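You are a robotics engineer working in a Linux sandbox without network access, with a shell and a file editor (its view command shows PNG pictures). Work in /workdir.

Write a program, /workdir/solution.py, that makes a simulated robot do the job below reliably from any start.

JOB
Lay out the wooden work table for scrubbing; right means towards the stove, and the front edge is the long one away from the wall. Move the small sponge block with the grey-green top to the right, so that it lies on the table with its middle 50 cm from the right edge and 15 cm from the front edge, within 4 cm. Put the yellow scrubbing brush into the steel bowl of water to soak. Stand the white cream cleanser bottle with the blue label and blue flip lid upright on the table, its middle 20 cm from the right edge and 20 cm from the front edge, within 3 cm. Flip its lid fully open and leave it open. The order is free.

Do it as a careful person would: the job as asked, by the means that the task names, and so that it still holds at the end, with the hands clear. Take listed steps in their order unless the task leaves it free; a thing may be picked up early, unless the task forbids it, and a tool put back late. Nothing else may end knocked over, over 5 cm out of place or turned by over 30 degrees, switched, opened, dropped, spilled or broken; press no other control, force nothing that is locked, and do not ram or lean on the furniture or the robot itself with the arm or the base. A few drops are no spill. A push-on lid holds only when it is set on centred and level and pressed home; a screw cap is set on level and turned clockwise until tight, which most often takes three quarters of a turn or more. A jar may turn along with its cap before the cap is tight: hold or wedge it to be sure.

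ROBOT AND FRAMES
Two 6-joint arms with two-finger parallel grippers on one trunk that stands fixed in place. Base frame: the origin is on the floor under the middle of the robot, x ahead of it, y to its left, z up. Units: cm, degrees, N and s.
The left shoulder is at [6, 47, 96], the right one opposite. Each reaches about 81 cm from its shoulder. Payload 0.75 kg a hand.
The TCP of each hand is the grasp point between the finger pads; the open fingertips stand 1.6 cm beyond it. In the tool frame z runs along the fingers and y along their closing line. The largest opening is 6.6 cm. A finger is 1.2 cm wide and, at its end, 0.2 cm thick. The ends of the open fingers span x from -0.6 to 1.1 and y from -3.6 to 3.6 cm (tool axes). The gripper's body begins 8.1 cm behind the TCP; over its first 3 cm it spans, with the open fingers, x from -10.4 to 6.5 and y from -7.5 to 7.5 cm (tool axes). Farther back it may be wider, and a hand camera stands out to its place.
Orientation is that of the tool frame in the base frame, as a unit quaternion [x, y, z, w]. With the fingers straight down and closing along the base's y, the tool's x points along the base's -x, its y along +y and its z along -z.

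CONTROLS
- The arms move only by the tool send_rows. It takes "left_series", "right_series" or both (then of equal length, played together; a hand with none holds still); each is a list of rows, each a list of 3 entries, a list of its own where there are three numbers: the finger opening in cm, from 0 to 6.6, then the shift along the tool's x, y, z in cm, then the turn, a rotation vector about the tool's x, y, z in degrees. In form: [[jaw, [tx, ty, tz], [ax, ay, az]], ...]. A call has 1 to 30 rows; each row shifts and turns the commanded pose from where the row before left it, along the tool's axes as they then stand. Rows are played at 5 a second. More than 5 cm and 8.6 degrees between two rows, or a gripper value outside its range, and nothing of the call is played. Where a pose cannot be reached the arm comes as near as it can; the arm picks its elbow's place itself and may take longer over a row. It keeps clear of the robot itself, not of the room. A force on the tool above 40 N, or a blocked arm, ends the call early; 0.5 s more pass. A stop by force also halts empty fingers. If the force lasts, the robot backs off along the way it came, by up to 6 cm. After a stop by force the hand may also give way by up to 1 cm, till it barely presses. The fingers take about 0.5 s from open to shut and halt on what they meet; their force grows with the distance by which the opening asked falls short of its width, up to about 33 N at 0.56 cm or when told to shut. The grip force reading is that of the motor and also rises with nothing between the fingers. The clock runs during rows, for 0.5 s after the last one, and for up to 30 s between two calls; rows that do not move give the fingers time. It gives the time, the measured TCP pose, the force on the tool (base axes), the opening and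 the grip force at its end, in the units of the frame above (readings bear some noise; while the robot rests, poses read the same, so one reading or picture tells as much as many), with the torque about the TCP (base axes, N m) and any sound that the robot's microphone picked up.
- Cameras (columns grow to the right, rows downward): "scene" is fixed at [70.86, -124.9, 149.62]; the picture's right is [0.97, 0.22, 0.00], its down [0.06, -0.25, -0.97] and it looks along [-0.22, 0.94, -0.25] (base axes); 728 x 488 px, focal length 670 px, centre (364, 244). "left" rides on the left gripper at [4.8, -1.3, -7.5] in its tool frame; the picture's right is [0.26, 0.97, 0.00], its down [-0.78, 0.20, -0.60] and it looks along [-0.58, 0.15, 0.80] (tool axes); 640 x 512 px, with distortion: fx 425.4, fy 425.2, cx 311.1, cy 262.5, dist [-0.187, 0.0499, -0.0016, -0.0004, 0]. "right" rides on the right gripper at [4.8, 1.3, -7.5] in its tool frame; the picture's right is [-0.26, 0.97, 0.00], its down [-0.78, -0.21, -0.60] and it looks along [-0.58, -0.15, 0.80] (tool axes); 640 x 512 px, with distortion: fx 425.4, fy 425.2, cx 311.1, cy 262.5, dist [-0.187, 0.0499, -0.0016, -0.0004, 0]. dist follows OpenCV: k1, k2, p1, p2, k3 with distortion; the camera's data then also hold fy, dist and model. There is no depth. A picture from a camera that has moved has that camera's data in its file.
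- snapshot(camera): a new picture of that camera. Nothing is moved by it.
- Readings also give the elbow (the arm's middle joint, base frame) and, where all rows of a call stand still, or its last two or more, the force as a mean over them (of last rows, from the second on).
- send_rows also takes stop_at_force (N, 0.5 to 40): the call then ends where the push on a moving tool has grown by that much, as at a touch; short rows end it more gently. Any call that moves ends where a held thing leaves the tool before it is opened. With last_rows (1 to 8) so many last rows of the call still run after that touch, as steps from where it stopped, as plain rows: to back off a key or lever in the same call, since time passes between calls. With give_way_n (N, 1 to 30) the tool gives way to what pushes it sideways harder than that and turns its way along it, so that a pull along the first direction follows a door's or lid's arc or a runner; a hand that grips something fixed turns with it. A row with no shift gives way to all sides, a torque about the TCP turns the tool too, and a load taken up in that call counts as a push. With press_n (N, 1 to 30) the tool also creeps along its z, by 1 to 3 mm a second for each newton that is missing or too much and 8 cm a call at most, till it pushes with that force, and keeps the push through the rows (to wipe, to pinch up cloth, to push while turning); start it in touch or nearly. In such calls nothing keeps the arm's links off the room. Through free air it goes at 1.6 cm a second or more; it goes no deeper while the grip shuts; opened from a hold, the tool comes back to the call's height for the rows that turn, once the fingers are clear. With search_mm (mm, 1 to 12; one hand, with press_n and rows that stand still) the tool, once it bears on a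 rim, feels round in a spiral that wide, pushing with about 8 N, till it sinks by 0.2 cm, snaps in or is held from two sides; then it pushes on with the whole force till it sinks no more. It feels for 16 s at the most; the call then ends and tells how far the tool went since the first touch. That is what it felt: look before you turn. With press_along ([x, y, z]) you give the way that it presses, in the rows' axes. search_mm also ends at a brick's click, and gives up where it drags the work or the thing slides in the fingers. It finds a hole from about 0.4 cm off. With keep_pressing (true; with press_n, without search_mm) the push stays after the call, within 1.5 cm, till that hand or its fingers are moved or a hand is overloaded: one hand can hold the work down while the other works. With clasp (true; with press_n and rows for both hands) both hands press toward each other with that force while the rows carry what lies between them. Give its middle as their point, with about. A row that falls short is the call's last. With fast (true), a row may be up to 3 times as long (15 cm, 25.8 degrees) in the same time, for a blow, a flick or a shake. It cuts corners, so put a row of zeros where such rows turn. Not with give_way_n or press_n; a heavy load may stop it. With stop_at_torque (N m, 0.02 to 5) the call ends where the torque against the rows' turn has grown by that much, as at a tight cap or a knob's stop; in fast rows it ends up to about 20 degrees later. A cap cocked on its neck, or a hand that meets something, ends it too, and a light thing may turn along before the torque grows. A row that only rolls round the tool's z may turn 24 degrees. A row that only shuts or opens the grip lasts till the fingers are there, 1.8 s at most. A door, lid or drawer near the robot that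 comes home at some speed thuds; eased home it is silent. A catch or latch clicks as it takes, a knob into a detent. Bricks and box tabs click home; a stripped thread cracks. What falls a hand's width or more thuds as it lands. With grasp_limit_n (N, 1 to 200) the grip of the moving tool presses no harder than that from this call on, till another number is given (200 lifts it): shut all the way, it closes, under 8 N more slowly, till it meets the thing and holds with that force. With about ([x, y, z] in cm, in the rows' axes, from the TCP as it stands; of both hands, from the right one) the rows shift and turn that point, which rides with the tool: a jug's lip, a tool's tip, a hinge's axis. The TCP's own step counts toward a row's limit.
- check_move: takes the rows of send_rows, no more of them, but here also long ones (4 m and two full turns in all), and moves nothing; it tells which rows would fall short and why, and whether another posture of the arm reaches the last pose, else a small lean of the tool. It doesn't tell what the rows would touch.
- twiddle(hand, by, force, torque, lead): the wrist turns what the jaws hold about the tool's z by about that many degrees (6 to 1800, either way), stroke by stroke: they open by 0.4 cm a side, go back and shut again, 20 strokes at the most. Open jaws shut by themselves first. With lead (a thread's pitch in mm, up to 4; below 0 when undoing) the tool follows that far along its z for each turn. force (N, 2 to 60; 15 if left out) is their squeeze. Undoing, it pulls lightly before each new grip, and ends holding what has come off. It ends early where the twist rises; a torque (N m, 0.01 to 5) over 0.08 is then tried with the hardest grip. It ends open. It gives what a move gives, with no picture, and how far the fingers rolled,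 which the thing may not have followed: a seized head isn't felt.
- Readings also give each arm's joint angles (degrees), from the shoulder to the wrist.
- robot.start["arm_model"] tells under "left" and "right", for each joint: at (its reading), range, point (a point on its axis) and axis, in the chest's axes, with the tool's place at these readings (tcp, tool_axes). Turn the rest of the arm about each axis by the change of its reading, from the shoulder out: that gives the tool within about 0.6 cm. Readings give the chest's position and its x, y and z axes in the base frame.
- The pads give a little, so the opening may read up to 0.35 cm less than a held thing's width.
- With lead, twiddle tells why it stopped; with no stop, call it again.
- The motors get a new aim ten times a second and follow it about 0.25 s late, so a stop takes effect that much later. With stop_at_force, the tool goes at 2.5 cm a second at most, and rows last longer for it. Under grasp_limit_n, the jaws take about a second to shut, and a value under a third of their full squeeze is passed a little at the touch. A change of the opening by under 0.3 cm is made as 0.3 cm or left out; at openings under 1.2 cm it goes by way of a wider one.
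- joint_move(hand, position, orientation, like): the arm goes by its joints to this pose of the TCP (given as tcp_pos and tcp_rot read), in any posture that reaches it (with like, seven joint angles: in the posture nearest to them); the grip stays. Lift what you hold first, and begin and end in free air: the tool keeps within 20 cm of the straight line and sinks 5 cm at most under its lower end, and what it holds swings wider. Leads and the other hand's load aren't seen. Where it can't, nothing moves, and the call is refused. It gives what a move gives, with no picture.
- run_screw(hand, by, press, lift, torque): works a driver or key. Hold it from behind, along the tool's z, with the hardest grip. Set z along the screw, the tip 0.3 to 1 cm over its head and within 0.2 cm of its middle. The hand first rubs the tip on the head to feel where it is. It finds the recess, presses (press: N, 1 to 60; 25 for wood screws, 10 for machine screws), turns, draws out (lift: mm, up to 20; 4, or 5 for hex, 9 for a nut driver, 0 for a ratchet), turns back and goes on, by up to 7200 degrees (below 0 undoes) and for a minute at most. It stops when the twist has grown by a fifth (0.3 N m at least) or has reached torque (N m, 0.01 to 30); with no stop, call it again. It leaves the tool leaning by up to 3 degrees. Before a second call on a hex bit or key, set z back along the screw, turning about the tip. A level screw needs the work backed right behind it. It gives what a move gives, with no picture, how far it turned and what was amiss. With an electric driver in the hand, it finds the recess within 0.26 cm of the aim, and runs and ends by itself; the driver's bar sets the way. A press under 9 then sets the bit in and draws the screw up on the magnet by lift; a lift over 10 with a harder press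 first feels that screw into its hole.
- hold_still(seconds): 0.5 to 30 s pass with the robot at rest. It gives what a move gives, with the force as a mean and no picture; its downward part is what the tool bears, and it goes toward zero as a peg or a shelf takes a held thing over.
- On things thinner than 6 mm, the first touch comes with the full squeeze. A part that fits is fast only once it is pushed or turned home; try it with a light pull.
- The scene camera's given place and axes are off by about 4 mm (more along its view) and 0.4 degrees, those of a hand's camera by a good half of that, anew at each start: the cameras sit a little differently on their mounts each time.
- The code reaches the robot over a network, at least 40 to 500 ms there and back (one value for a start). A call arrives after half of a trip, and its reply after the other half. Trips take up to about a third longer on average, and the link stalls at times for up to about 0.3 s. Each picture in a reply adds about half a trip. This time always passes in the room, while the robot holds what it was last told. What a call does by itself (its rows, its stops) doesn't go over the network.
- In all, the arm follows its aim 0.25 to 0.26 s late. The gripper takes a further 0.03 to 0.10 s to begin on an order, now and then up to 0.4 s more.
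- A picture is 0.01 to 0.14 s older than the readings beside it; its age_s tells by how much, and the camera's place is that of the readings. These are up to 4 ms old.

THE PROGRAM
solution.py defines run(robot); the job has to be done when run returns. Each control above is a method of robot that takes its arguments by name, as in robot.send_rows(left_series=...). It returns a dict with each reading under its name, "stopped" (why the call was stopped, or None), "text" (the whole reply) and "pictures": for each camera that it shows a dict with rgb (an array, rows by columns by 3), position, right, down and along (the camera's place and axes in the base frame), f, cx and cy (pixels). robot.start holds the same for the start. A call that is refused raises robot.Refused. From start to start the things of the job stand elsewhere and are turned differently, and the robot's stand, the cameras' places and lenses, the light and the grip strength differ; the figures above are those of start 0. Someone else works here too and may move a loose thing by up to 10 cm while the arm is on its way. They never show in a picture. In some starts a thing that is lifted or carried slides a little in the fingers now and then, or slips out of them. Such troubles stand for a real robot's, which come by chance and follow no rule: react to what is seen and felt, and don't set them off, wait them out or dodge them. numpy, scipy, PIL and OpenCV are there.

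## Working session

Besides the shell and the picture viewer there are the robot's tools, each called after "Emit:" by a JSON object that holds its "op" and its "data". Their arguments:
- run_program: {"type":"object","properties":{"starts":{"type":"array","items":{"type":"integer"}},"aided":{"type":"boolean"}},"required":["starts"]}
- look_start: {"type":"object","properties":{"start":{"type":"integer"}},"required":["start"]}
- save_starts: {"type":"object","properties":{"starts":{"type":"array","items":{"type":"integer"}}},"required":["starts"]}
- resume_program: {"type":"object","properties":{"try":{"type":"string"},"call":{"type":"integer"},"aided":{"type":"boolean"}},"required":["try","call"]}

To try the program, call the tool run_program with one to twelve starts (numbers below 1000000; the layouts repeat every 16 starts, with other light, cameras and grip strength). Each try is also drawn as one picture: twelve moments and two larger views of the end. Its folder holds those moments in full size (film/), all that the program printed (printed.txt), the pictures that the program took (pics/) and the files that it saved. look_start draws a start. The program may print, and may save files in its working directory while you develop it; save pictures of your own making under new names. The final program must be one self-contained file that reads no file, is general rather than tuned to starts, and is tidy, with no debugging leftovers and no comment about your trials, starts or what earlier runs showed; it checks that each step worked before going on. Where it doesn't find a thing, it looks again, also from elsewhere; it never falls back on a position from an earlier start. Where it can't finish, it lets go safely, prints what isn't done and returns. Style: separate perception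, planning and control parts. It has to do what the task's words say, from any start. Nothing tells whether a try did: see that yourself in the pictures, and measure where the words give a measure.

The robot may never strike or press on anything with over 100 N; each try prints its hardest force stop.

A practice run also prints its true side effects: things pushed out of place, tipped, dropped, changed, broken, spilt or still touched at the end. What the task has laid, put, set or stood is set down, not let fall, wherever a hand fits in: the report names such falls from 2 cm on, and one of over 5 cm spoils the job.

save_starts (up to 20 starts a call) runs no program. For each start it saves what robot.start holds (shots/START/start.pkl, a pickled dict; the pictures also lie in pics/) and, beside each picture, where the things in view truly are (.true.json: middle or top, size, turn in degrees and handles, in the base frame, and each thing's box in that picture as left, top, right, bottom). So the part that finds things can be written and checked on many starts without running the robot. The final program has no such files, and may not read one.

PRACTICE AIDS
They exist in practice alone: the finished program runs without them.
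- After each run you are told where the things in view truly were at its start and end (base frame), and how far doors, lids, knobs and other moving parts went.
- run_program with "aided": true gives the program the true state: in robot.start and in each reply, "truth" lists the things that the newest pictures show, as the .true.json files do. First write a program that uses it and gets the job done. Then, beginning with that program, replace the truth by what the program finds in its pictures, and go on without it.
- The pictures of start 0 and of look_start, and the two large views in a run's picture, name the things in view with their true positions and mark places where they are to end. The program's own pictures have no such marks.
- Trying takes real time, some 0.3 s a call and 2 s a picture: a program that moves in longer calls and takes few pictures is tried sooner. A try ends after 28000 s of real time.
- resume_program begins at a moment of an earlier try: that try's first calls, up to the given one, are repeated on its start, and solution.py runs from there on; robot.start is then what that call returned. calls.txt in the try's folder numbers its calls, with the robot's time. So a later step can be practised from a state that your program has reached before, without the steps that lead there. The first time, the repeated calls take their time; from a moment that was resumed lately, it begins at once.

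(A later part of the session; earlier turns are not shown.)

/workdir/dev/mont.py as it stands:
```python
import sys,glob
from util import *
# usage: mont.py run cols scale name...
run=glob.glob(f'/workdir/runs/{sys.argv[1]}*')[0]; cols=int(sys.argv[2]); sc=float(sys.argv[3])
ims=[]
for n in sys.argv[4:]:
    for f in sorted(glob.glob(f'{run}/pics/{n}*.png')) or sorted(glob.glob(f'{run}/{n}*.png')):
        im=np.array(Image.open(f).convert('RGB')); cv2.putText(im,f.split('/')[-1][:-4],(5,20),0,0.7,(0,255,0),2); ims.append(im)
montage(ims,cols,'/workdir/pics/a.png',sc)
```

Emit:
{"op": "run_program", "data": {"starts": [1,3,5,6,12,14], "aided": true}}

```text
start 1: the program ran to its end; ended at 303 s after 115 calls; force stops 0; side effects: none; picture: runs/017_start1/film.png
truly, at the start (base frame, cm): white scrub sponge middle [41.0, 48.5, 91.4]; scrubbing brush middle [32.4, -22.7, 94.2], turned 17.0 degrees; steel mixing bowl middle [59.8, 29.4, 95.0], turned 11.0 degrees; cream cleanser middle [50.1, 0.7, 100.3], turned -90.0 degrees; cream cleanser flip lid middle [50.1, 0.7, 111.0], turned to -0.0 degrees (shut 0.0, open 150.0)
truly, at the end (base frame, cm): white scrub sponge middle [41.0, 48.5, 91.4]; work table top [61.0, 23.5, 90.0], turned -90.0 degrees; scrubbing brush middle [59.5, 29.2, 97.6], turned 168.0 degrees; steel mixing bowl middle [59.4, 29.4, 95.0], turned 10.0 degrees; cream cleanser middle [50.1, 0.7, 100.3], turned -90.0 degrees; cream cleanser flip lid middle [50.1, 0.7, 111.0], turned to -0.0 degrees (shut 0.0, open 150.0); blue microfiber cloth middle [67.7, -15.9, 90.6], its own corners [[61.2, -33.3, 90.3], [62.5, -33.2, 91.0], [58.1, -1.3, 90.9], [57.9, -1.2, 90.3]], 52% lying open; cooktop spray trigger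 middle [81.9, -26.2, 111.1], turned to -0.0 degrees (shut 0.0, open 24.0); cooktop spray bottle middle [82.4, -30.4, 102.2], turned -84.0 degrees
truly, parts that move: cream cleanser flip lid turns from 0 (shut) to 150 (open) degrees: -0 at the start, -0 to -0 on the way, -0 at the end; cooktop spray trigger turns from 0 (shut) to 24 (open) degrees: -0 at the start, -0 to -0 on the way, -0 at the end; right table drawer slides from 0 (shut) to 360 (open) mm: 0 at the start, 0 to 0 on the way, 0 at the end
brush: the bowl is not where it was
brush: the brush is not where it was
brush: the brush is not where it was
CUT OFF at call 115

start 3: the program ran to its end; ended at 331 s after 147 calls; force stops 0; side effects: none; picture: runs/017_start3/film.png
truly, at the start (base frame, cm): white scrub sponge middle [46.0, 43.5, 91.4]; work table top [66.0, 18.5, 90.0], turned -90.0 degrees; scrubbing brush middle [49.1, -20.4, 94.2], turned -113.0 degrees; steel mixing bowl middle [69.8, 19.8, 95.0], turned 66.0 degrees; cream cleanser middle [51.4, -5.6, 100.3], turned -90.0 degrees; cream cleanser flip lid middle [51.4, -5.6, 111.0], turned to -0.0 degrees (shut 0.0, open 150.0)
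truly, at the end (base frame, cm): white scrub sponge middle [43.2, 7.1, 91.4]; work table top [66.0, 18.5, 90.0], turned -90.0 degrees; scrubbing brush middle [69.9, 19.9, 97.6], turned -13.0 degrees; steel mixing bowl middle [69.8, 19.8, 95.0], turned 67.0 degrees; cream cleanser middle [48.4, -23.7, 100.3], turned -64.0 degrees; cream cleanser flip lid middle [51.9, -21.9, 111.4], turned to 150.0 degrees (shut 0.0, open 150.0)
truly, parts that move: cream cleanser flip lid turns from 0 (shut) to 150 (open) degrees: -0 at the start, -0 to 150 on the way, 150 at the end; kitchen cleaner spray bottle trigger turns from 0 (shut) to 20 (open) degrees: -0 at the start, -0 to -0 on the way, -0 at the end; cooktop spray trigger turns from 0 (shut) to 24 (open) degrees: -0 at the start, -0 to -0 on the way, -0 at the end
brush: the brush is not where it was
The table is laid out.

start 5: the program ran to its end; ended at 383 s after 168 calls; force stops 0; side effects: none; picture: runs/017_start5/film.png
truly, at the start (base frame, cm): white scrub sponge middle [41.0, 48.5, 91.4]; work table top [61.0, 23.5, 90.0], turned -90.0 degrees; scrubbing brush middle [47.1, -23.8, 94.2], turned 141.0 degrees; steel mixing bowl middle [53.1, 23.5, 95.0], turned 43.0 degrees; cream cleanser middle [49.7, -1.6, 100.3], turned -90.0 degrees; cream cleanser flip lid middle [49.7, -1.6, 111.0], turned to -0.0 degrees (shut 0.0, open 150.0)
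truly, at the end (base frame, cm): white scrub sponge middle [38.9, 11.2, 91.4]; work table top [61.0, 23.5, 90.0], turned -90.0 degrees; scrubbing brush middle [53.3, 23.2, 97.6], turned -44.0 degrees; steel mixing bowl middle [53.1, 23.4, 95.0], turned 44.0 degrees; cream cleanser middle [43.7, -19.0, 100.3], turned -44.0 degrees; cream cleanser flip lid middle [46.5, -16.2, 111.4], turned to 150.0 degrees (shut 0.0, open 150.0)
truly, parts that move: cream cleanser flip lid turns from 0 (shut) to 150 (open) degrees: -0 at the start, -0 to 150 on the way, 150 at the end; cooktop spray trigger turns from 0 (shut) to 24 (open) degrees: -0 at the start, -0 to -0 on the way, -0 at the end; kitchen cleaner spray bottle trigger turns from 0 (shut) to 20 (open) degrees: -0 at the start, -0 to -0 on the way, -0 at the end
The table is laid out.

start 6: the program ran to its end; ended at 412 s after 179 calls; force stops 0; side effects: none; picture: runs/017_start6/film.png
truly, at the start (base frame, cm): white scrub sponge middle [46.0, 48.5, 91.4]; scrubbing brush middle [33.4, -10.9, 94.2], turned -79.0 degrees; steel mixing bowl middle [70.0, 20.9, 95.0], turned -65.0 degrees; cream cleanser middle [51.8, 2.0, 100.3], turned -90.0 degrees; cream cleanser flip lid middle [51.8, 2.0, 111.0], turned to -0.0 degrees (shut 0.0, open 150.0)
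truly, at the end (base frame, cm): white scrub sponge middle [43.0, 11.8, 91.4]; scrubbing brush middle [70.0, 21.1, 97.7], turned -13.0 degrees; steel mixing bowl middle [70.0, 20.9, 95.0], turned -65.0 degrees; cream cleanser middle [49.0, -18.2, 100.3], turned -60.0 degrees; cream cleanser flip lid middle [52.4, -16.2, 111.4], turned to 150.0 degrees (shut 0.0, open 150.0)
truly, parts that move: cream cleanser flip lid turns from 0 (shut) to 150 (open) degrees: -0 at the start, -0 to 150 on the way, 150 at the end; right table drawer slides from 0 (shut) to 360 (open) mm: 0 at the start, 0 to 0 on the way, 0 at the end; cooktop spray trigger turns from 0 (shut) to 24 (open) degrees: -0 at the start, -0 to -0 on the way, -0 at the end
brush: the brush is not where it was
The table is laid out.

start 12: the program ran to its end; ended at 369 s after 155 calls; force stops 0; side effects: none; picture: runs/017_start12/film.png
truly, at the start (base frame, cm): white scrub sponge middle [46.0, 43.5, 91.4]; scrubbing brush middle [53.7, -16.3, 94.2], turned 179.0 degrees; steel mixing bowl middle [61.3, 15.6, 95.0], turned 107.0 degrees; cream cleanser middle [55.8, -5.3, 100.3], turned -90.0 degrees; cream cleanser flip lid middle [55.8, -5.3, 111.0], turned to -0.0 degrees (shut 0.0, open 150.0)
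truly, at the end (base frame, cm): white scrub sponge middle [43.7, 7.3, 91.4]; scrubbing brush middle [61.1, 15.6, 97.6], turned -25.0 degrees; steel mixing bowl middle [61.3, 15.6, 95.0], turned 107.0 degrees; cream cleanser middle [48.7, -23.9, 100.3], turned -31.0 degrees; cream cleanser flip lid middle [50.8, -20.5, 111.4], turned to 150.0 degrees (shut 0.0, open 150.0)
truly, parts that move: cream cleanser flip lid turns from 0 (shut) to 150 (open) degrees: -0 at the start, -0 to 150 on the way, 150 at the end; cooktop spray trigger turns from 0 (shut) to 24 (open) degrees: -0 at the start, -0 to -0 on the way, -0 at the end; right table drawer slides from 0 (shut) to 360 (open) mm: 0 at the start, 0 to 0 on the way, 0 at the end; left table drawer slides from 0 (shut) to 360 (open) mm: 0 at the start, 0 to 0 on the way, 0 at the end
bottle: the fingers missed it
The table is laid out.

start 14: the program ran to its end; ended at 417 s after 175 calls; force stops 0; side effects: none; picture: runs/017_start14/film.png
truly, at the start (base frame, cm): white scrub sponge middle [41.0, 48.5, 91.4]; work table top [61.0, 23.5, 90.0], turned -90.0 degrees; scrubbing brush middle [35.5, -2.7, 94.2], turned -27.0 degrees; steel mixing bowl middle [53.2, 21.6, 95.0], turned 149.0 degrees; cream cleanser middle [53.9, -0.9, 100.3], turned -90.0 degrees; cream cleanser flip lid middle [53.9, -0.9, 111.0], turned to -0.0 degrees (shut 0.0, open 150.0)
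truly, at the end (base frame, cm): white scrub sponge middle [39.5, 12.4, 91.4]; work table top [61.0, 23.5, 90.0], turned -90.0 degrees; scrubbing brush middle [53.1, 21.6, 97.7], turned -24.0 degrees; steel mixing bowl middle [53.2, 21.6, 95.0], turned 149.0 degrees; cream cleanser middle [43.3, -18.3, 100.3], turned -42.0 degrees; cream cleanser flip lid middle [45.9, -15.3, 111.4], turned to 150.0 degrees (shut 0.0, open 150.0)
truly, parts that move: cream cleanser flip lid turns from 0 (shut) to 150 (open) degrees: -0 at the start, -0 to 150 on the way, 150 at the end; cooktop spray trigger turns from 0 (shut) to 24 (open) degrees: -0 at the start, -0 to -0 on the way, -0 at the end; right table drawer slides from 0 (shut) to 360 (open) mm: 0 at the start, 0 to 0 on the way, 0 at the end
brush: the brush is not where it was
The table is laid out.
```

```bash
cd /workdir/runs; cut -c1-190 017_start1/log.txt | grep -v "route" | head -120
```

```text
[0] == brush_soaks
[1]     left _realign [ 30.   47.  115.8]  q [-19.  91.  -0. 109.] w 6.61
[3] detect bowl 0.99 [60.  29.5 89.3] h3 t0  skew [-4.9  0.3  3.8] true [59.8, 29.4, 95.0] 11.0 tilt 0
[3] brush_in False (0.0s)
[3] == brush_soaks False 
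[3] == soak_brush
[5] detect sponge 0.97 [40.5 49.3 89.5] h85 t0  skew [-4.   1.6  3.8] true [41.0, 48.5, 91.4]  tilt 
[6]     right _realign [ 30.  -47.  115.8]  q [-19.  91.   0. 109.] w 6.61
[8] detect brush 0.99 [ 31.7 -22.7  90.8] h17 t0  skew [-5.9 -4.5  0.5] true [32.4, -22.7, 94.2] 17.0 tilt 0
[8] detect bottle 0.96 [49.5 -0.5 90.9] h1 t0  skew [-6.6 -5.4  0.4] true [50.1, 0.7, 100.3] -90.0 tilt 0 lid -0.0
[10] find_corner [ 22.9 -37.4  90. ] h-0 t0 (0.0s)
[12] find_corner [ 22.9 -37.   90. ] h-0 t0 (0.0s)
[12] best_pick left 0.00 at [ 30.7 -23.   97.8] head -73 pitch 66 x [-1.  -0.3 -0. ] -> at [59.5 28.6 99.6] head -30 pitch 66 x [-0.5 -0.9 -0. ] (0.1s)
[12] == hand_brush_over
[12] best_pick right 0.82 at [ 30.7 -23.   97.8] head 79 pitch 90 x [-1.  -0.3 -0. ] -> at [ 32.3 -10.9  97. ] head 114 pitch 90 x [ 0.4 -0.9 -0. ] (0.2s)
[15] fit brush 0.94 [ 31.3 -22.8  90.7] h17 t0  skew [-4.9 -5.9  3.2] true [32.4, -22.7, 94.2] 17.0 tilt 0
[16]     right move [ 30.2 -23.3 101.8] err [-0.1 -0.1 -0.4] q [ -2. 101.   8.  83.] w 6.61
[17] fit brush 0.95 [ 32.4 -22.3  90.8] h14 t0  skew [-4.8 -6.8  3.3] true [32.4, -22.7, 94.2] 17.0 tilt 0
[18]     right move [ 31.5 -22.5 102. ] err [ 0.1  0.  -0.2] q [ 0. 97.  9. 84.] w 6.61
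[19]     right move [ 31.4 -22.6  97.3] err [ 0.  -0.1 -0.4] q [  2. 104.   8.  76.] w 6.61
[20]     right close [ 31.5 -22.6  97.2]  q [  3. 104.   8.  76.] w 2.2
[21]     right move [ 31.5 -22.7  99.5] err [ 0.  -0.1 -0.6] q [  2. 101.   8.  81.] w 2.2
[23]     right move [ 32.4 -10.9  98.6] err [ 0.  -0.  -0.4] q [18. 79.  8. 83.] w 2.2
[24]     right move [ 32.3 -10.8  97.3] err [-0.   0.1  0.7] q [18. 83.  9. 79.] w 2.2
[25]     right rest [ 32.3 -10.8  97.3]  q [18. 83.  9. 79.] w 2.2
[26]     right open [ 32.4 -10.8  97.3]  q [18. 83.  9. 79.] w 6.54
[27]     right move [ 32.4 -11.1 103.8] err [ 0.1 -0.1 -0.5] q [17. 72.  8. 91.] w 6.54
[27] best_pick left 0.82 at [ 32.3 -10.9  97. ] head -66 pitch 50 x [-0.3  0.7 -0.6] -> at [60.9 29.1 99.6] head -24 pitch 50 x [-0.7  0.3 -0.6] (0.1s)
[30] fit brush 0.96 [ 32.9 -10.3  89.2] h116 t0  skew [-4.9  4.6  2.9] true [32.5, -10.3, 94.2] 117.0 tilt 0
[32]     left move [32.1 -8.7 99.5] err [ 0.  -0.1 -0.1] q [29. 69.  5. 45.] w 6.61
[33] fit brush 0.73 [33.  -9.6 89.4] h116 t0  skew [-4.6  4.   2.9] true [32.5, -10.3, 94.2] 117.0 tilt 0
[35]     left move [32.  -8.6 99.2] err [-0.1  0.  -0.4] q [29. 70.  6. 45.] w 6.61
[37]     left move [ 33.4 -11.2  95.7] err [ 0.   0.  -0.4] q [37. 63.  6. 44.] w 6.61
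[38]     left close [ 33.4 -11.3  96. ]  q [36. 63.  6. 43.] w 2.2
[40]     left move [ 33.6 -11.2  98.9] err [0.2 0.1 0.1] q [36. 59.  6. 48.] w 2.2
[40] == bowl_stayed
[41] peeking [-15.3   4.5   2. ] 25 (0.0s)
[43] fit bowl 0.24 [56.9 30.4 89.4] h2 t0  skew [-2.3  8.1  3.3] true [59.8, 29.4, 95.0] 11.0 tilt 0
[43] == bowl_stayed False 
[46]     left move [ 33.3 -11.2  97.7] err [-0.   0.1 -0.5] q [36. 60.  6. 47.] w 2.2
[47]     left move [ 33.3 -11.3  96. ] err [-0.  -0.   0.2] q [36. 64.  6. 42.] w 2.2
[48]     left rest [ 33.3 -11.3  95.9]  q [36. 64.  6. 42.] w 2.2
[49]     left open [ 33.3 -11.2  95.9]  q [36. 64.  6. 42.] w 6.61
[50]     left move [ 31.3  -7.2 100.5] err [-0.1 -0.  -0.7] q [25. 73.  5. 45.] w 6.61
[50] TROUBLE the bowl is not where it was
[50] == recover
[51]     left move [ 28.6  -1.8 107.7] err [-0.3  0.2  0.2] q [11. 80.  5. 52.] w 6.61
[51] == brush_soaks
[53] detect bowl 0.99 [59.9 29.4 89.3] h2 t0  skew [-5.1  0.3  3.7] true [59.8, 29.4, 95.0] 11.0 tilt 0
[53] brush_in False (0.0s)
[53] == brush_soaks False 
[53] == soak_brush
[55] detect sponge 0.97 [40.4 49.3 89.4] h85 t0  skew [-4.   1.6  3.8] true [41.0, 48.5, 91.4]  tilt 
[57] detect brush 0.75 [ 31.  -10.9  91.2] h115 t0  skew [-6.2 -4.3  0.7] true [32.0, -10.5, 94.2] 115.0 tilt 0
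[57] detect bottle 0.83 [48.6 -0.5 90.4] h-9 t0  skew [-6.8 -2.9  0.8] true [50.1, 0.7, 100.3] -90.0 tilt 0 lid -0.0
[59] detect brush 0.99 [ 29.4 -10.4  90.9] h115 t0  skew [-4.4 -3.1  1.1] true [32.0, -10.5, 94.2] 115.0 tilt 0
[59] best_pick left 0.82 at [ 29.9 -11.3  97.9] head -65 pitch 50 x [-0.3  0.7 -0.6] -> at [60.8 29.  99.6] head -24 pitch 50 x [-0.7  0.3 -0.6] (0.1s)
[59] best_pick left 0.82 at [ 29.9 -11.3  97.9] head -65 pitch 50 x [-0.3  0.7 -0.6] -> at [60.8 29.  99.6] head -24 pitch 50 x [-0.7  0.3 -0.6] (0.1s)
[62] fit brush 0.91 [ 32.4 -10.2  89.7] h114 t0  skew [-5.7  3.6  3.2] true [32.0, -10.5, 94.2] 115.0 tilt 0
[64]     left move [ 31.9  -8.5 100.3] err [ 0.2 -0.1  0.2] q [28. 67.  4. 48.] w 6.61
[65] fit brush 0.33 [31.7 -8.6 90.1] h114 t0  skew [-4.8  2.2  3.1] true [32.0, -10.5, 94.2] 115.0 tilt 0
[65] TROUBLE the brush is not where it was
[65] == recover
[66]     left move [ 29.4  -3.  106.5] err [-0.1  0.2 -0.7] q [15. 76.  3. 54.] w 6.61
[66] == brush_soaks
[68] detect bowl 0.99 [59.9 29.5 89.3] h-1 t0  skew [-5.   0.2  3.8] true [59.8, 29.4, 95.0] 11.0 tilt 0
[68] brush_in False (0.0s)
[68] == brush_soaks False 
[68] == soak_brush
[70] detect sponge 0.97 [40.4 49.3 89.5] h85 t0  skew [-3.9  1.7  3.9] true [41.0, 48.5, 91.4]  tilt 
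[72] detect brush 0.66 [ 31.4 -10.7  91.2] h117 t0  skew [-5.8 -5.1  0.6] true [32.0, -10.5, 94.2] 115.0 tilt 0
[72] detect bottle 0.96 [49.3 -0.4 90.8] h1 t0  skew [-6.5 -5.1  0.6] true [50.1, 0.7, 100.3] -90.0 tilt 0 lid -0.0
[74] detect brush 0.99 [ 29.4 -10.4  90.9] h115 t0  skew [-4.4 -3.   1.1] true [32.0, -10.5, 94.2] 115.0 tilt 0
[74] best_pick left 0.83 at [ 29.8 -11.3  97.9] head -65 pitch 50 x [-0.3  0.7 -0.6] -> at [60.9 29.3 99.6] head -12 pitch 50 x [-0.7  0.2 -0.6] (0.1s)
[74] best_pick left 0.83 at [ 29.8 -11.3  97.9] head -65 pitch 50 x [-0.3  0.7 -0.6] -> at [60.9 29.3 99.6] head -12 pitch 50 x [-0.7  0.2 -0.6] (0.1s)
[77] fit brush 0.90 [ 32.4 -10.1  89.8] h114 t0  skew [-6.   3.6  3.3] true [32.0, -10.5, 94.2] 115.0 tilt 0
[79]     left move [ 31.9  -8.3 100.1] err [ 0.3  0.1 -0.1] q [29. 68.  4. 48.] w 6.61
[80] fit brush 0.32 [31.7 -8.5 90.1] h114 t0  skew [-4.8  1.9  3.2] true [32.0, -10.5, 94.2] 115.0 tilt 0
[80] TROUBLE the brush is not where it was
[80] == recover
[81]     left move [ 29.5  -3.  106.3] err [-0.   0.1 -0.8] q [16. 75.  3. 54.] w 6.61
[81] == brush_soaks
[83] detect bowl 0.99 [59.9 29.5 89.3] h1 t0  skew [-5.1  0.2  3.7] true [59.8, 29.4, 95.0] 11.0 tilt 0
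[83] brush_in False (0.0s)
[83] == brush_soaks False 
[83] == soak_brush
[85] detect sponge 0.97 [40.4 49.4 89.5] h-95 t0  skew [-3.9  1.7  3.8] true [41.0, 48.5, 91.4]  tilt 
[87] detect brush 0.80 [ 31.6 -10.7  91.2] h115 t0  skew [-5.7 -5.3  0.6] true [32.0, -10.5, 94.2] 115.0 tilt 0
[87] detect bottle 0.95 [49.3 -0.7 90.8] h1 t0  skew [-6.9 -5.2  0.6] true [50.1, 0.7, 100.3] -90.0 tilt 0 lid -0.0
[87] best_pick left 0.78 at [ 32.1 -11.6  98.2] head -65 pitch 50 x [-0.3  0.7 -0.6] -> at [60.9 29.3 99.6] head -12 pitch 50 x [-0.7  0.2 -0.6] (0.1s)
[87] best_pick left 0.78 at [ 32.1 -11.6  98.2] head -65 pitch 50 x [-0.3  0.7 -0.6] -> at [60.9 29.3 99.6] head -12 pitch 50 x [-0.7  0.2 -0.6] (0.1s)
[90] fit brush 0.94 [ 32.4 -10.3  89.6] h114 t0  skew [-5.9  4.1  3.1] true [32.0, -10.5, 94.2] 115.0 tilt 0
[92]     left move [ 31.6  -8.7 100. ] err [-0.  -0.1 -0. ] q [29. 68.  4. 47.] w 6.61
[93] fit brush 0.72 [ 32.4 -10.   89.6] h114 t0  skew [-6.   4.4  3.2] true [32.0, -10.5, 94.2] 115.0 tilt 0
[95]     left move [31.7 -8.6 99.6] err [ 0.  -0.  -0.4] q [29. 69.  4. 47.] w 6.61
[97]     left move [ 32.9 -11.3  96.5] err [ 0.1 -0.1 -0.1] q [36. 61.  4. 46.] w 6.61
[98]     left close [ 33.  -11.2  96.6]  q [36. 61.  4. 46.] w 2.38
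[100]     left move [ 33.1 -11.2  99.5] err [0.1 0.1 0.1] q [36. 56.  4. 52.] w 2.38
[100] == bowl_stayed
[101] peeking [-7.5  2.7  2. ] 25 (0.0s)
[104] fit bowl 0.39 [58.8 28.2 89.9] h-1 t0  skew [-7.7  5.6  3.8] true [59.8, 29.4, 95.0] 11.0 tilt 0
[104] == bowl_stayed True 
[106]     left move [ 60.9  29.1 100.9] err [-0.  -0.1 -0.6] q [19. 85. 16. 36.] w 2.38
[107]     left move [ 61.2  29.3 100.1] err [0.3 0.1 0.9] q [19. 87. 18. 32.] w 2.38
[108]     left rest [ 61.2  29.4 100. ]  q [19. 87. 18. 31.] w 2.38
[109]     left open [ 61.2  29.4 100. ]  q [19. 87. 18. 31.] w 6.61
[110]     left move [ 56.5  30.4 104.5] err [-0.2  0.1 -0.7] q [ 8. 93. 17. 37.] w 6.61
[110] == brush_soaks
[112] detect bowl 0.93 [59.8 29.5 89.2] h-2 t0  skew [-5.  -0.   3.8] true [59.4, 29.4, 95.0] 10.0 tilt 0
[112] brush_in True (0.0s)
[112] == brush_soaks True 
[112] == bottle_stands
[112] == bottle_stands False None
[112] == stand_bottle
[115] fit bottle 0.01 [48.1 -1.1 90.8] h2 t0  skew [-2.7 -3.2  2.2] true [50.1, 0.7, 100.3] -90.0 tilt 0 lid -0.0
[115] TROUBLE the bottle is not where it was
[115] cpu 97.141076934
```

```bash
cd /workdir/runs; for s in 3 5 6 12 14; do echo "--- $s"; grep -B2 -E "TROUBLE" 017_start$s/log.txt | cut -c1-200; grep -E "peeking|bowl_stayed (T|F)|bottle_stands (T|F)|read_cap|push_up|cpu|fit bowl|SOUND" 017_start$s/log.txt | cut -c1-170; done
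```

```text
--- 3
[13] route right to [ 45.1 -28.7 103.4] n49 gap 4.5 zmax 105 (0.0s)
[15] fit brush 0.00 [ 48.2 -21.3  91.1] h-100 t0  skew [-1.6  2.4 -1.9] true [42.4, -20.4, 94.2] -107.0 tilt 0
[15] TROUBLE the brush is not where it was
[54] peeking [-7.1  3.6  2. ] 0 (0.0s)
[57] fit bowl 0.97 [69.3 19.8 90. ] h0 t0  skew [-2.9  1.1  1.2] true [69.8, 19.8, 95.0] 66.0 tilt 0
[57] == bowl_stayed True 
[68] == bottle_stands False None
[88] read_cap bottle 0.97 [42.7 -4.1 89.5] h22 t1 0 skew [-0.2  0.9 -0.3] true [43.5, -4.2, 100.3] -71.0 tilt 2 lid -0.0
[92] read_cap bottle 0.98 [42.7 -4.4 89.8] h22 t1 0 skew [-0.5  1.2 -0. ] true [43.5, -4.2, 100.3] -71.0 tilt 2 lid -0.0
[98]     left push_up [ 44.7  -4.  111.1]  q [ 27.  70. -77.  44.] w 6.55
[106] read_cap bottle 0.92 [43.5 -4.8 89.6] h21 t1 150 skew [-0.1  1.4  4.5] true [43.6, -4.3, 100.3] -70.0 tilt 1 lid 150.0
[117] == bottle_stands True [-1.2 -1.2  0. ]
[143] == bottle_stands True [-1.  -1.1 -0.1]
[147] cpu 60.304014207
--- 5
[46] peeking [-7.5  2.9  2. ] 0 (0.0s)
[49] fit bowl 0.93 [52.6 23.7 90.1] h-1 t0  skew [-1.8 -0.2 -0.9] true [53.1, 23.5, 95.0] 43.0 tilt 0
[49] == bowl_stayed True 
[57] == bottle_stands False None
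[76] read_cap bottle 0.98 [41.9 -2.1 90.6] h-161 t1 90 skew [-0.8  0.1  0.1] true [42.9, -2.7, 100.3] -70.0 tilt 1 lid -0.0
[80] read_cap bottle 0.97 [42.2 -3.  89.9] h20 t0 0 skew [-0.8  0.2  0.2] true [42.9, -2.7, 100.3] -70.0 tilt 1 lid -0.0
[86]     left push_up [ 44.3  -2.5 111.3]  q [ 24.  74. -78.  45.] w 6.59
[95] read_cap bottle 0.92 [42.6 -3.3 89.7] h19 t1 150 skew [-0.1  0.2  3.5] true [43.0, -2.8, 100.3] -70.0 tilt 0 lid 150.0
[113] == bottle_stands False [-2.3 -0.2  0.9]
[139] == bottle_stands True [-0.7 -1.5  0.8]
[164] == bottle_stands True [-0.8 -1.2  0.9]
[168] cpu 59.373630847
--- 6
[17]     left move [ 31.8  -4.6 100.8] err [ 0.  -0.2 -0.3] q [ 20.  81. -19.  43.] w 6.6
[18] fit brush 0.05 [ 34.3 -11.7  91. ] h-74 t0  skew [-0.4 -1.4 -4.3] true [38.2, -17.7, 94.2] -79.0 tilt 0
[18] TROUBLE the brush is not where it was
[59] peeking [-14.4   6.9   8. ] 0 (0.0s)
[62] fit bowl 0.78 [69.5 21.  90.3] h-6 t0  skew [ 1.9 -0.9 -0.8] true [70.0, 20.9, 95.0] -65.0 tilt 0
[62] == bowl_stayed True 
[71] == bottle_stands False None
[92] read_cap bottle 0.97 [43.6 -2.6 91. ] h35 t2 0 skew [ 1.2 -1.  -0.3] true [43.2, -2.9, 100.3] -58.0 tilt 0 lid -0.0
[96] read_cap bottle 0.97 [43.6 -2.2 90.9] h25 t1 0 skew [ 1.6 -1.6 -1.6] true [43.2, -2.9, 100.3] -58.0 tilt 0 lid -0.0
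[101]     left push_up [ 46.1  -1.6 112.5]  q [ 24.  74. -82.  44.] w 6.6
[110] read_cap bottle 0.88 [44.6 -2.9 90.9] h24 t2 150 skew [ 2.9 -0.7 -0.5] true [43.2, -3.0, 100.3] -58.0 tilt 0 lid 150.0
[129] == bottle_stands True [-1.6 -0.4  0.4]
[154] == bottle_stands False [-1.9 -0.6  0.4]
[175] == bottle_stands True [-0.5 -0.7  0.5]
[179] cpu 61.292856463
--- 12
[136]     right move [ 40.6 -17.8 104.9] err [-0.  -0.1 -0.2] q [ 26.  88. -74.  99.] w 6.56
[137]     right move [ 45.7 -21.7 103.8] err [ 0.1  0.  -0.2] q [ 25.  91. -78.  91.] w 6.56
[138] TROUBLE the fingers missed it
[44] peeking [-6.8  4.1  2. ] 25 (0.0s)
[46] fit bowl 0.90 [60.9 16.1 90.4] h-1 t0  skew [ 2.3 -1.7 -3.8] true [61.3, 15.6, 95.0] 107.0 tilt 0
[46] == bowl_stayed True 
[55] == bottle_stands False None
[75] read_cap bottle 0.98 [41.9 -1.9 90. ] h35 t2 0 skew [ 0.3 -1.3 -0.1] true [42.8, -2.4, 100.3] -59.0 tilt 2 lid -0.0
[79] read_cap bottle 0.98 [42.  -2.2 89.9] h25 t2 0 skew [ 0.7 -2.3 -1. ] true [42.8, -2.3, 100.3] -59.0 tilt 2 lid -0.0
[85]     left push_up [ 44.5  -1.3 111.6]  q [ 22.  78. -80.  43.] w 6.56
[94] read_cap bottle 0.89 [42.9 -2.8 89.7] h25 t2 150 skew [ 2.3 -2.1  0.8] true [42.9, -2.4, 100.3] -61.0 tilt 0 lid 150.0
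[104] == bottle_stands True [-1.5 -0.2  0.9]
[129] == bottle_stands False [-1.8 -0.5  1. ]
[145] == bottle_stands True [-0.4 -1.4  1. ]
[155] cpu 56.621338638
--- 14
[50] route right to [ 44.5  25.4 110. ] n53 gap 4.5 zmax 130 (0.0s)
[56] fit brush 0.00 [51.9 21.1 91. ] h-30 t0  skew [-2.2 -3.4 -0.3] true [53.1, 21.6, 97.7] -24.0 tilt 2
[56] TROUBLE the brush is not where it was
[30] peeking [-7.   3.9  2. ] 25 (0.0s)
[33] fit bowl 0.92 [53.2 21.4 90.8] h2 t0  skew [ 2.7 -0.1 -3.6] true [53.2, 21.6, 95.0] 149.0 tilt 0
[33] == bowl_stayed True 
[65] == bottle_stands False None
[88] read_cap bottle 0.97 [43.4 -1.9 90.4] h35 t2 0 skew [ 1.2 -0.7 -0.2] true [42.6, -2.4, 100.3] -62.0 tilt 0 lid -0.0
[91] read_cap bottle 0.97 [43.4 -1.7 90.5] h25 t1 0 skew [ 0.7 -1.6 -1.3] true [42.6, -2.4, 100.3] -62.0 tilt 0 lid -0.0
[97]     left push_up [ 45.7  -1.1 112.4]  q [ 23.  76. -83.  43.] w 6.6
[106] read_cap bottle 0.88 [44.6 -2.2 90.2] h25 t3 150 skew [ 2.4 -0.2  0.4] true [42.6, -2.6, 100.3] -62.0 tilt 0 lid 150.0
[118] == bottle_stands False [-2.1 -0.2  0.4]
[144] == bottle_stands True [-1.  -0.6  0.5]
[171] == bottle_stands True [-0.9 -0.9  0.5]
[175] cpu 86.858928018
```

```bash
cd /workdir/dev; python3 mont.py 017_start1 3 0.7 o033 o043 o057_brush o065 o104 o115
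```

```text
(no output)
```

View /workdir/pics/a.png

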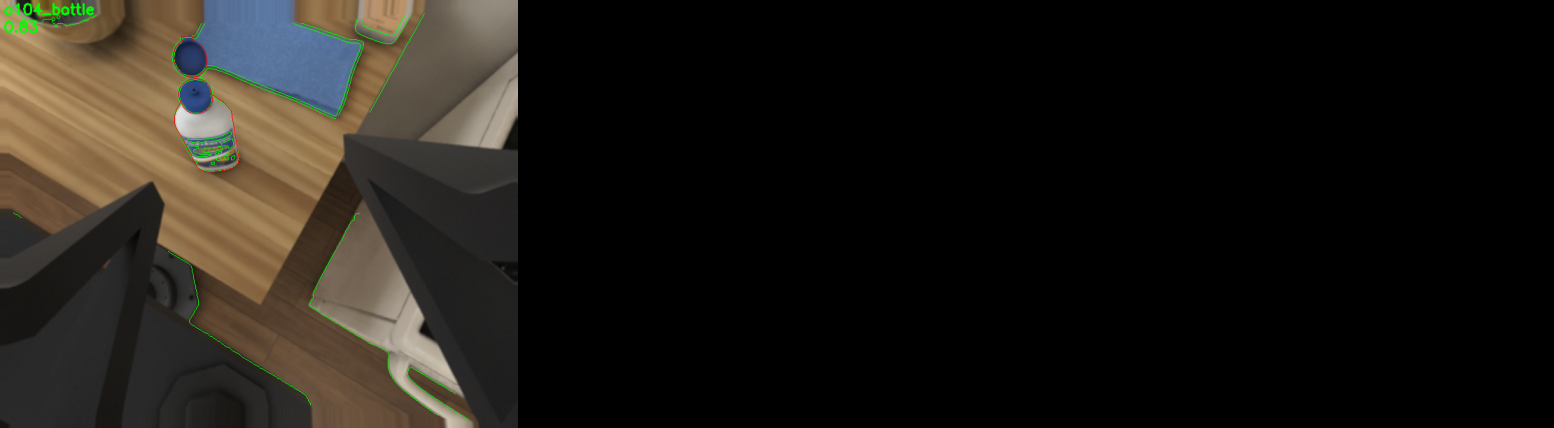

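```bash
cd /workdir/dev; sed -i "s#run=glob.glob(f'/workdir/runs/{sys.argv\[1\]}\*')\[0\]#run=sorted(glob.glob(f'/workdir/runs/{sys.argv[1]}*'),key=len)[0]#" mont.py; python3 mont.py 017_start1 3 0.7 o033 o043 o057_brush o065 o104 o115
```

```text
(no output)
```

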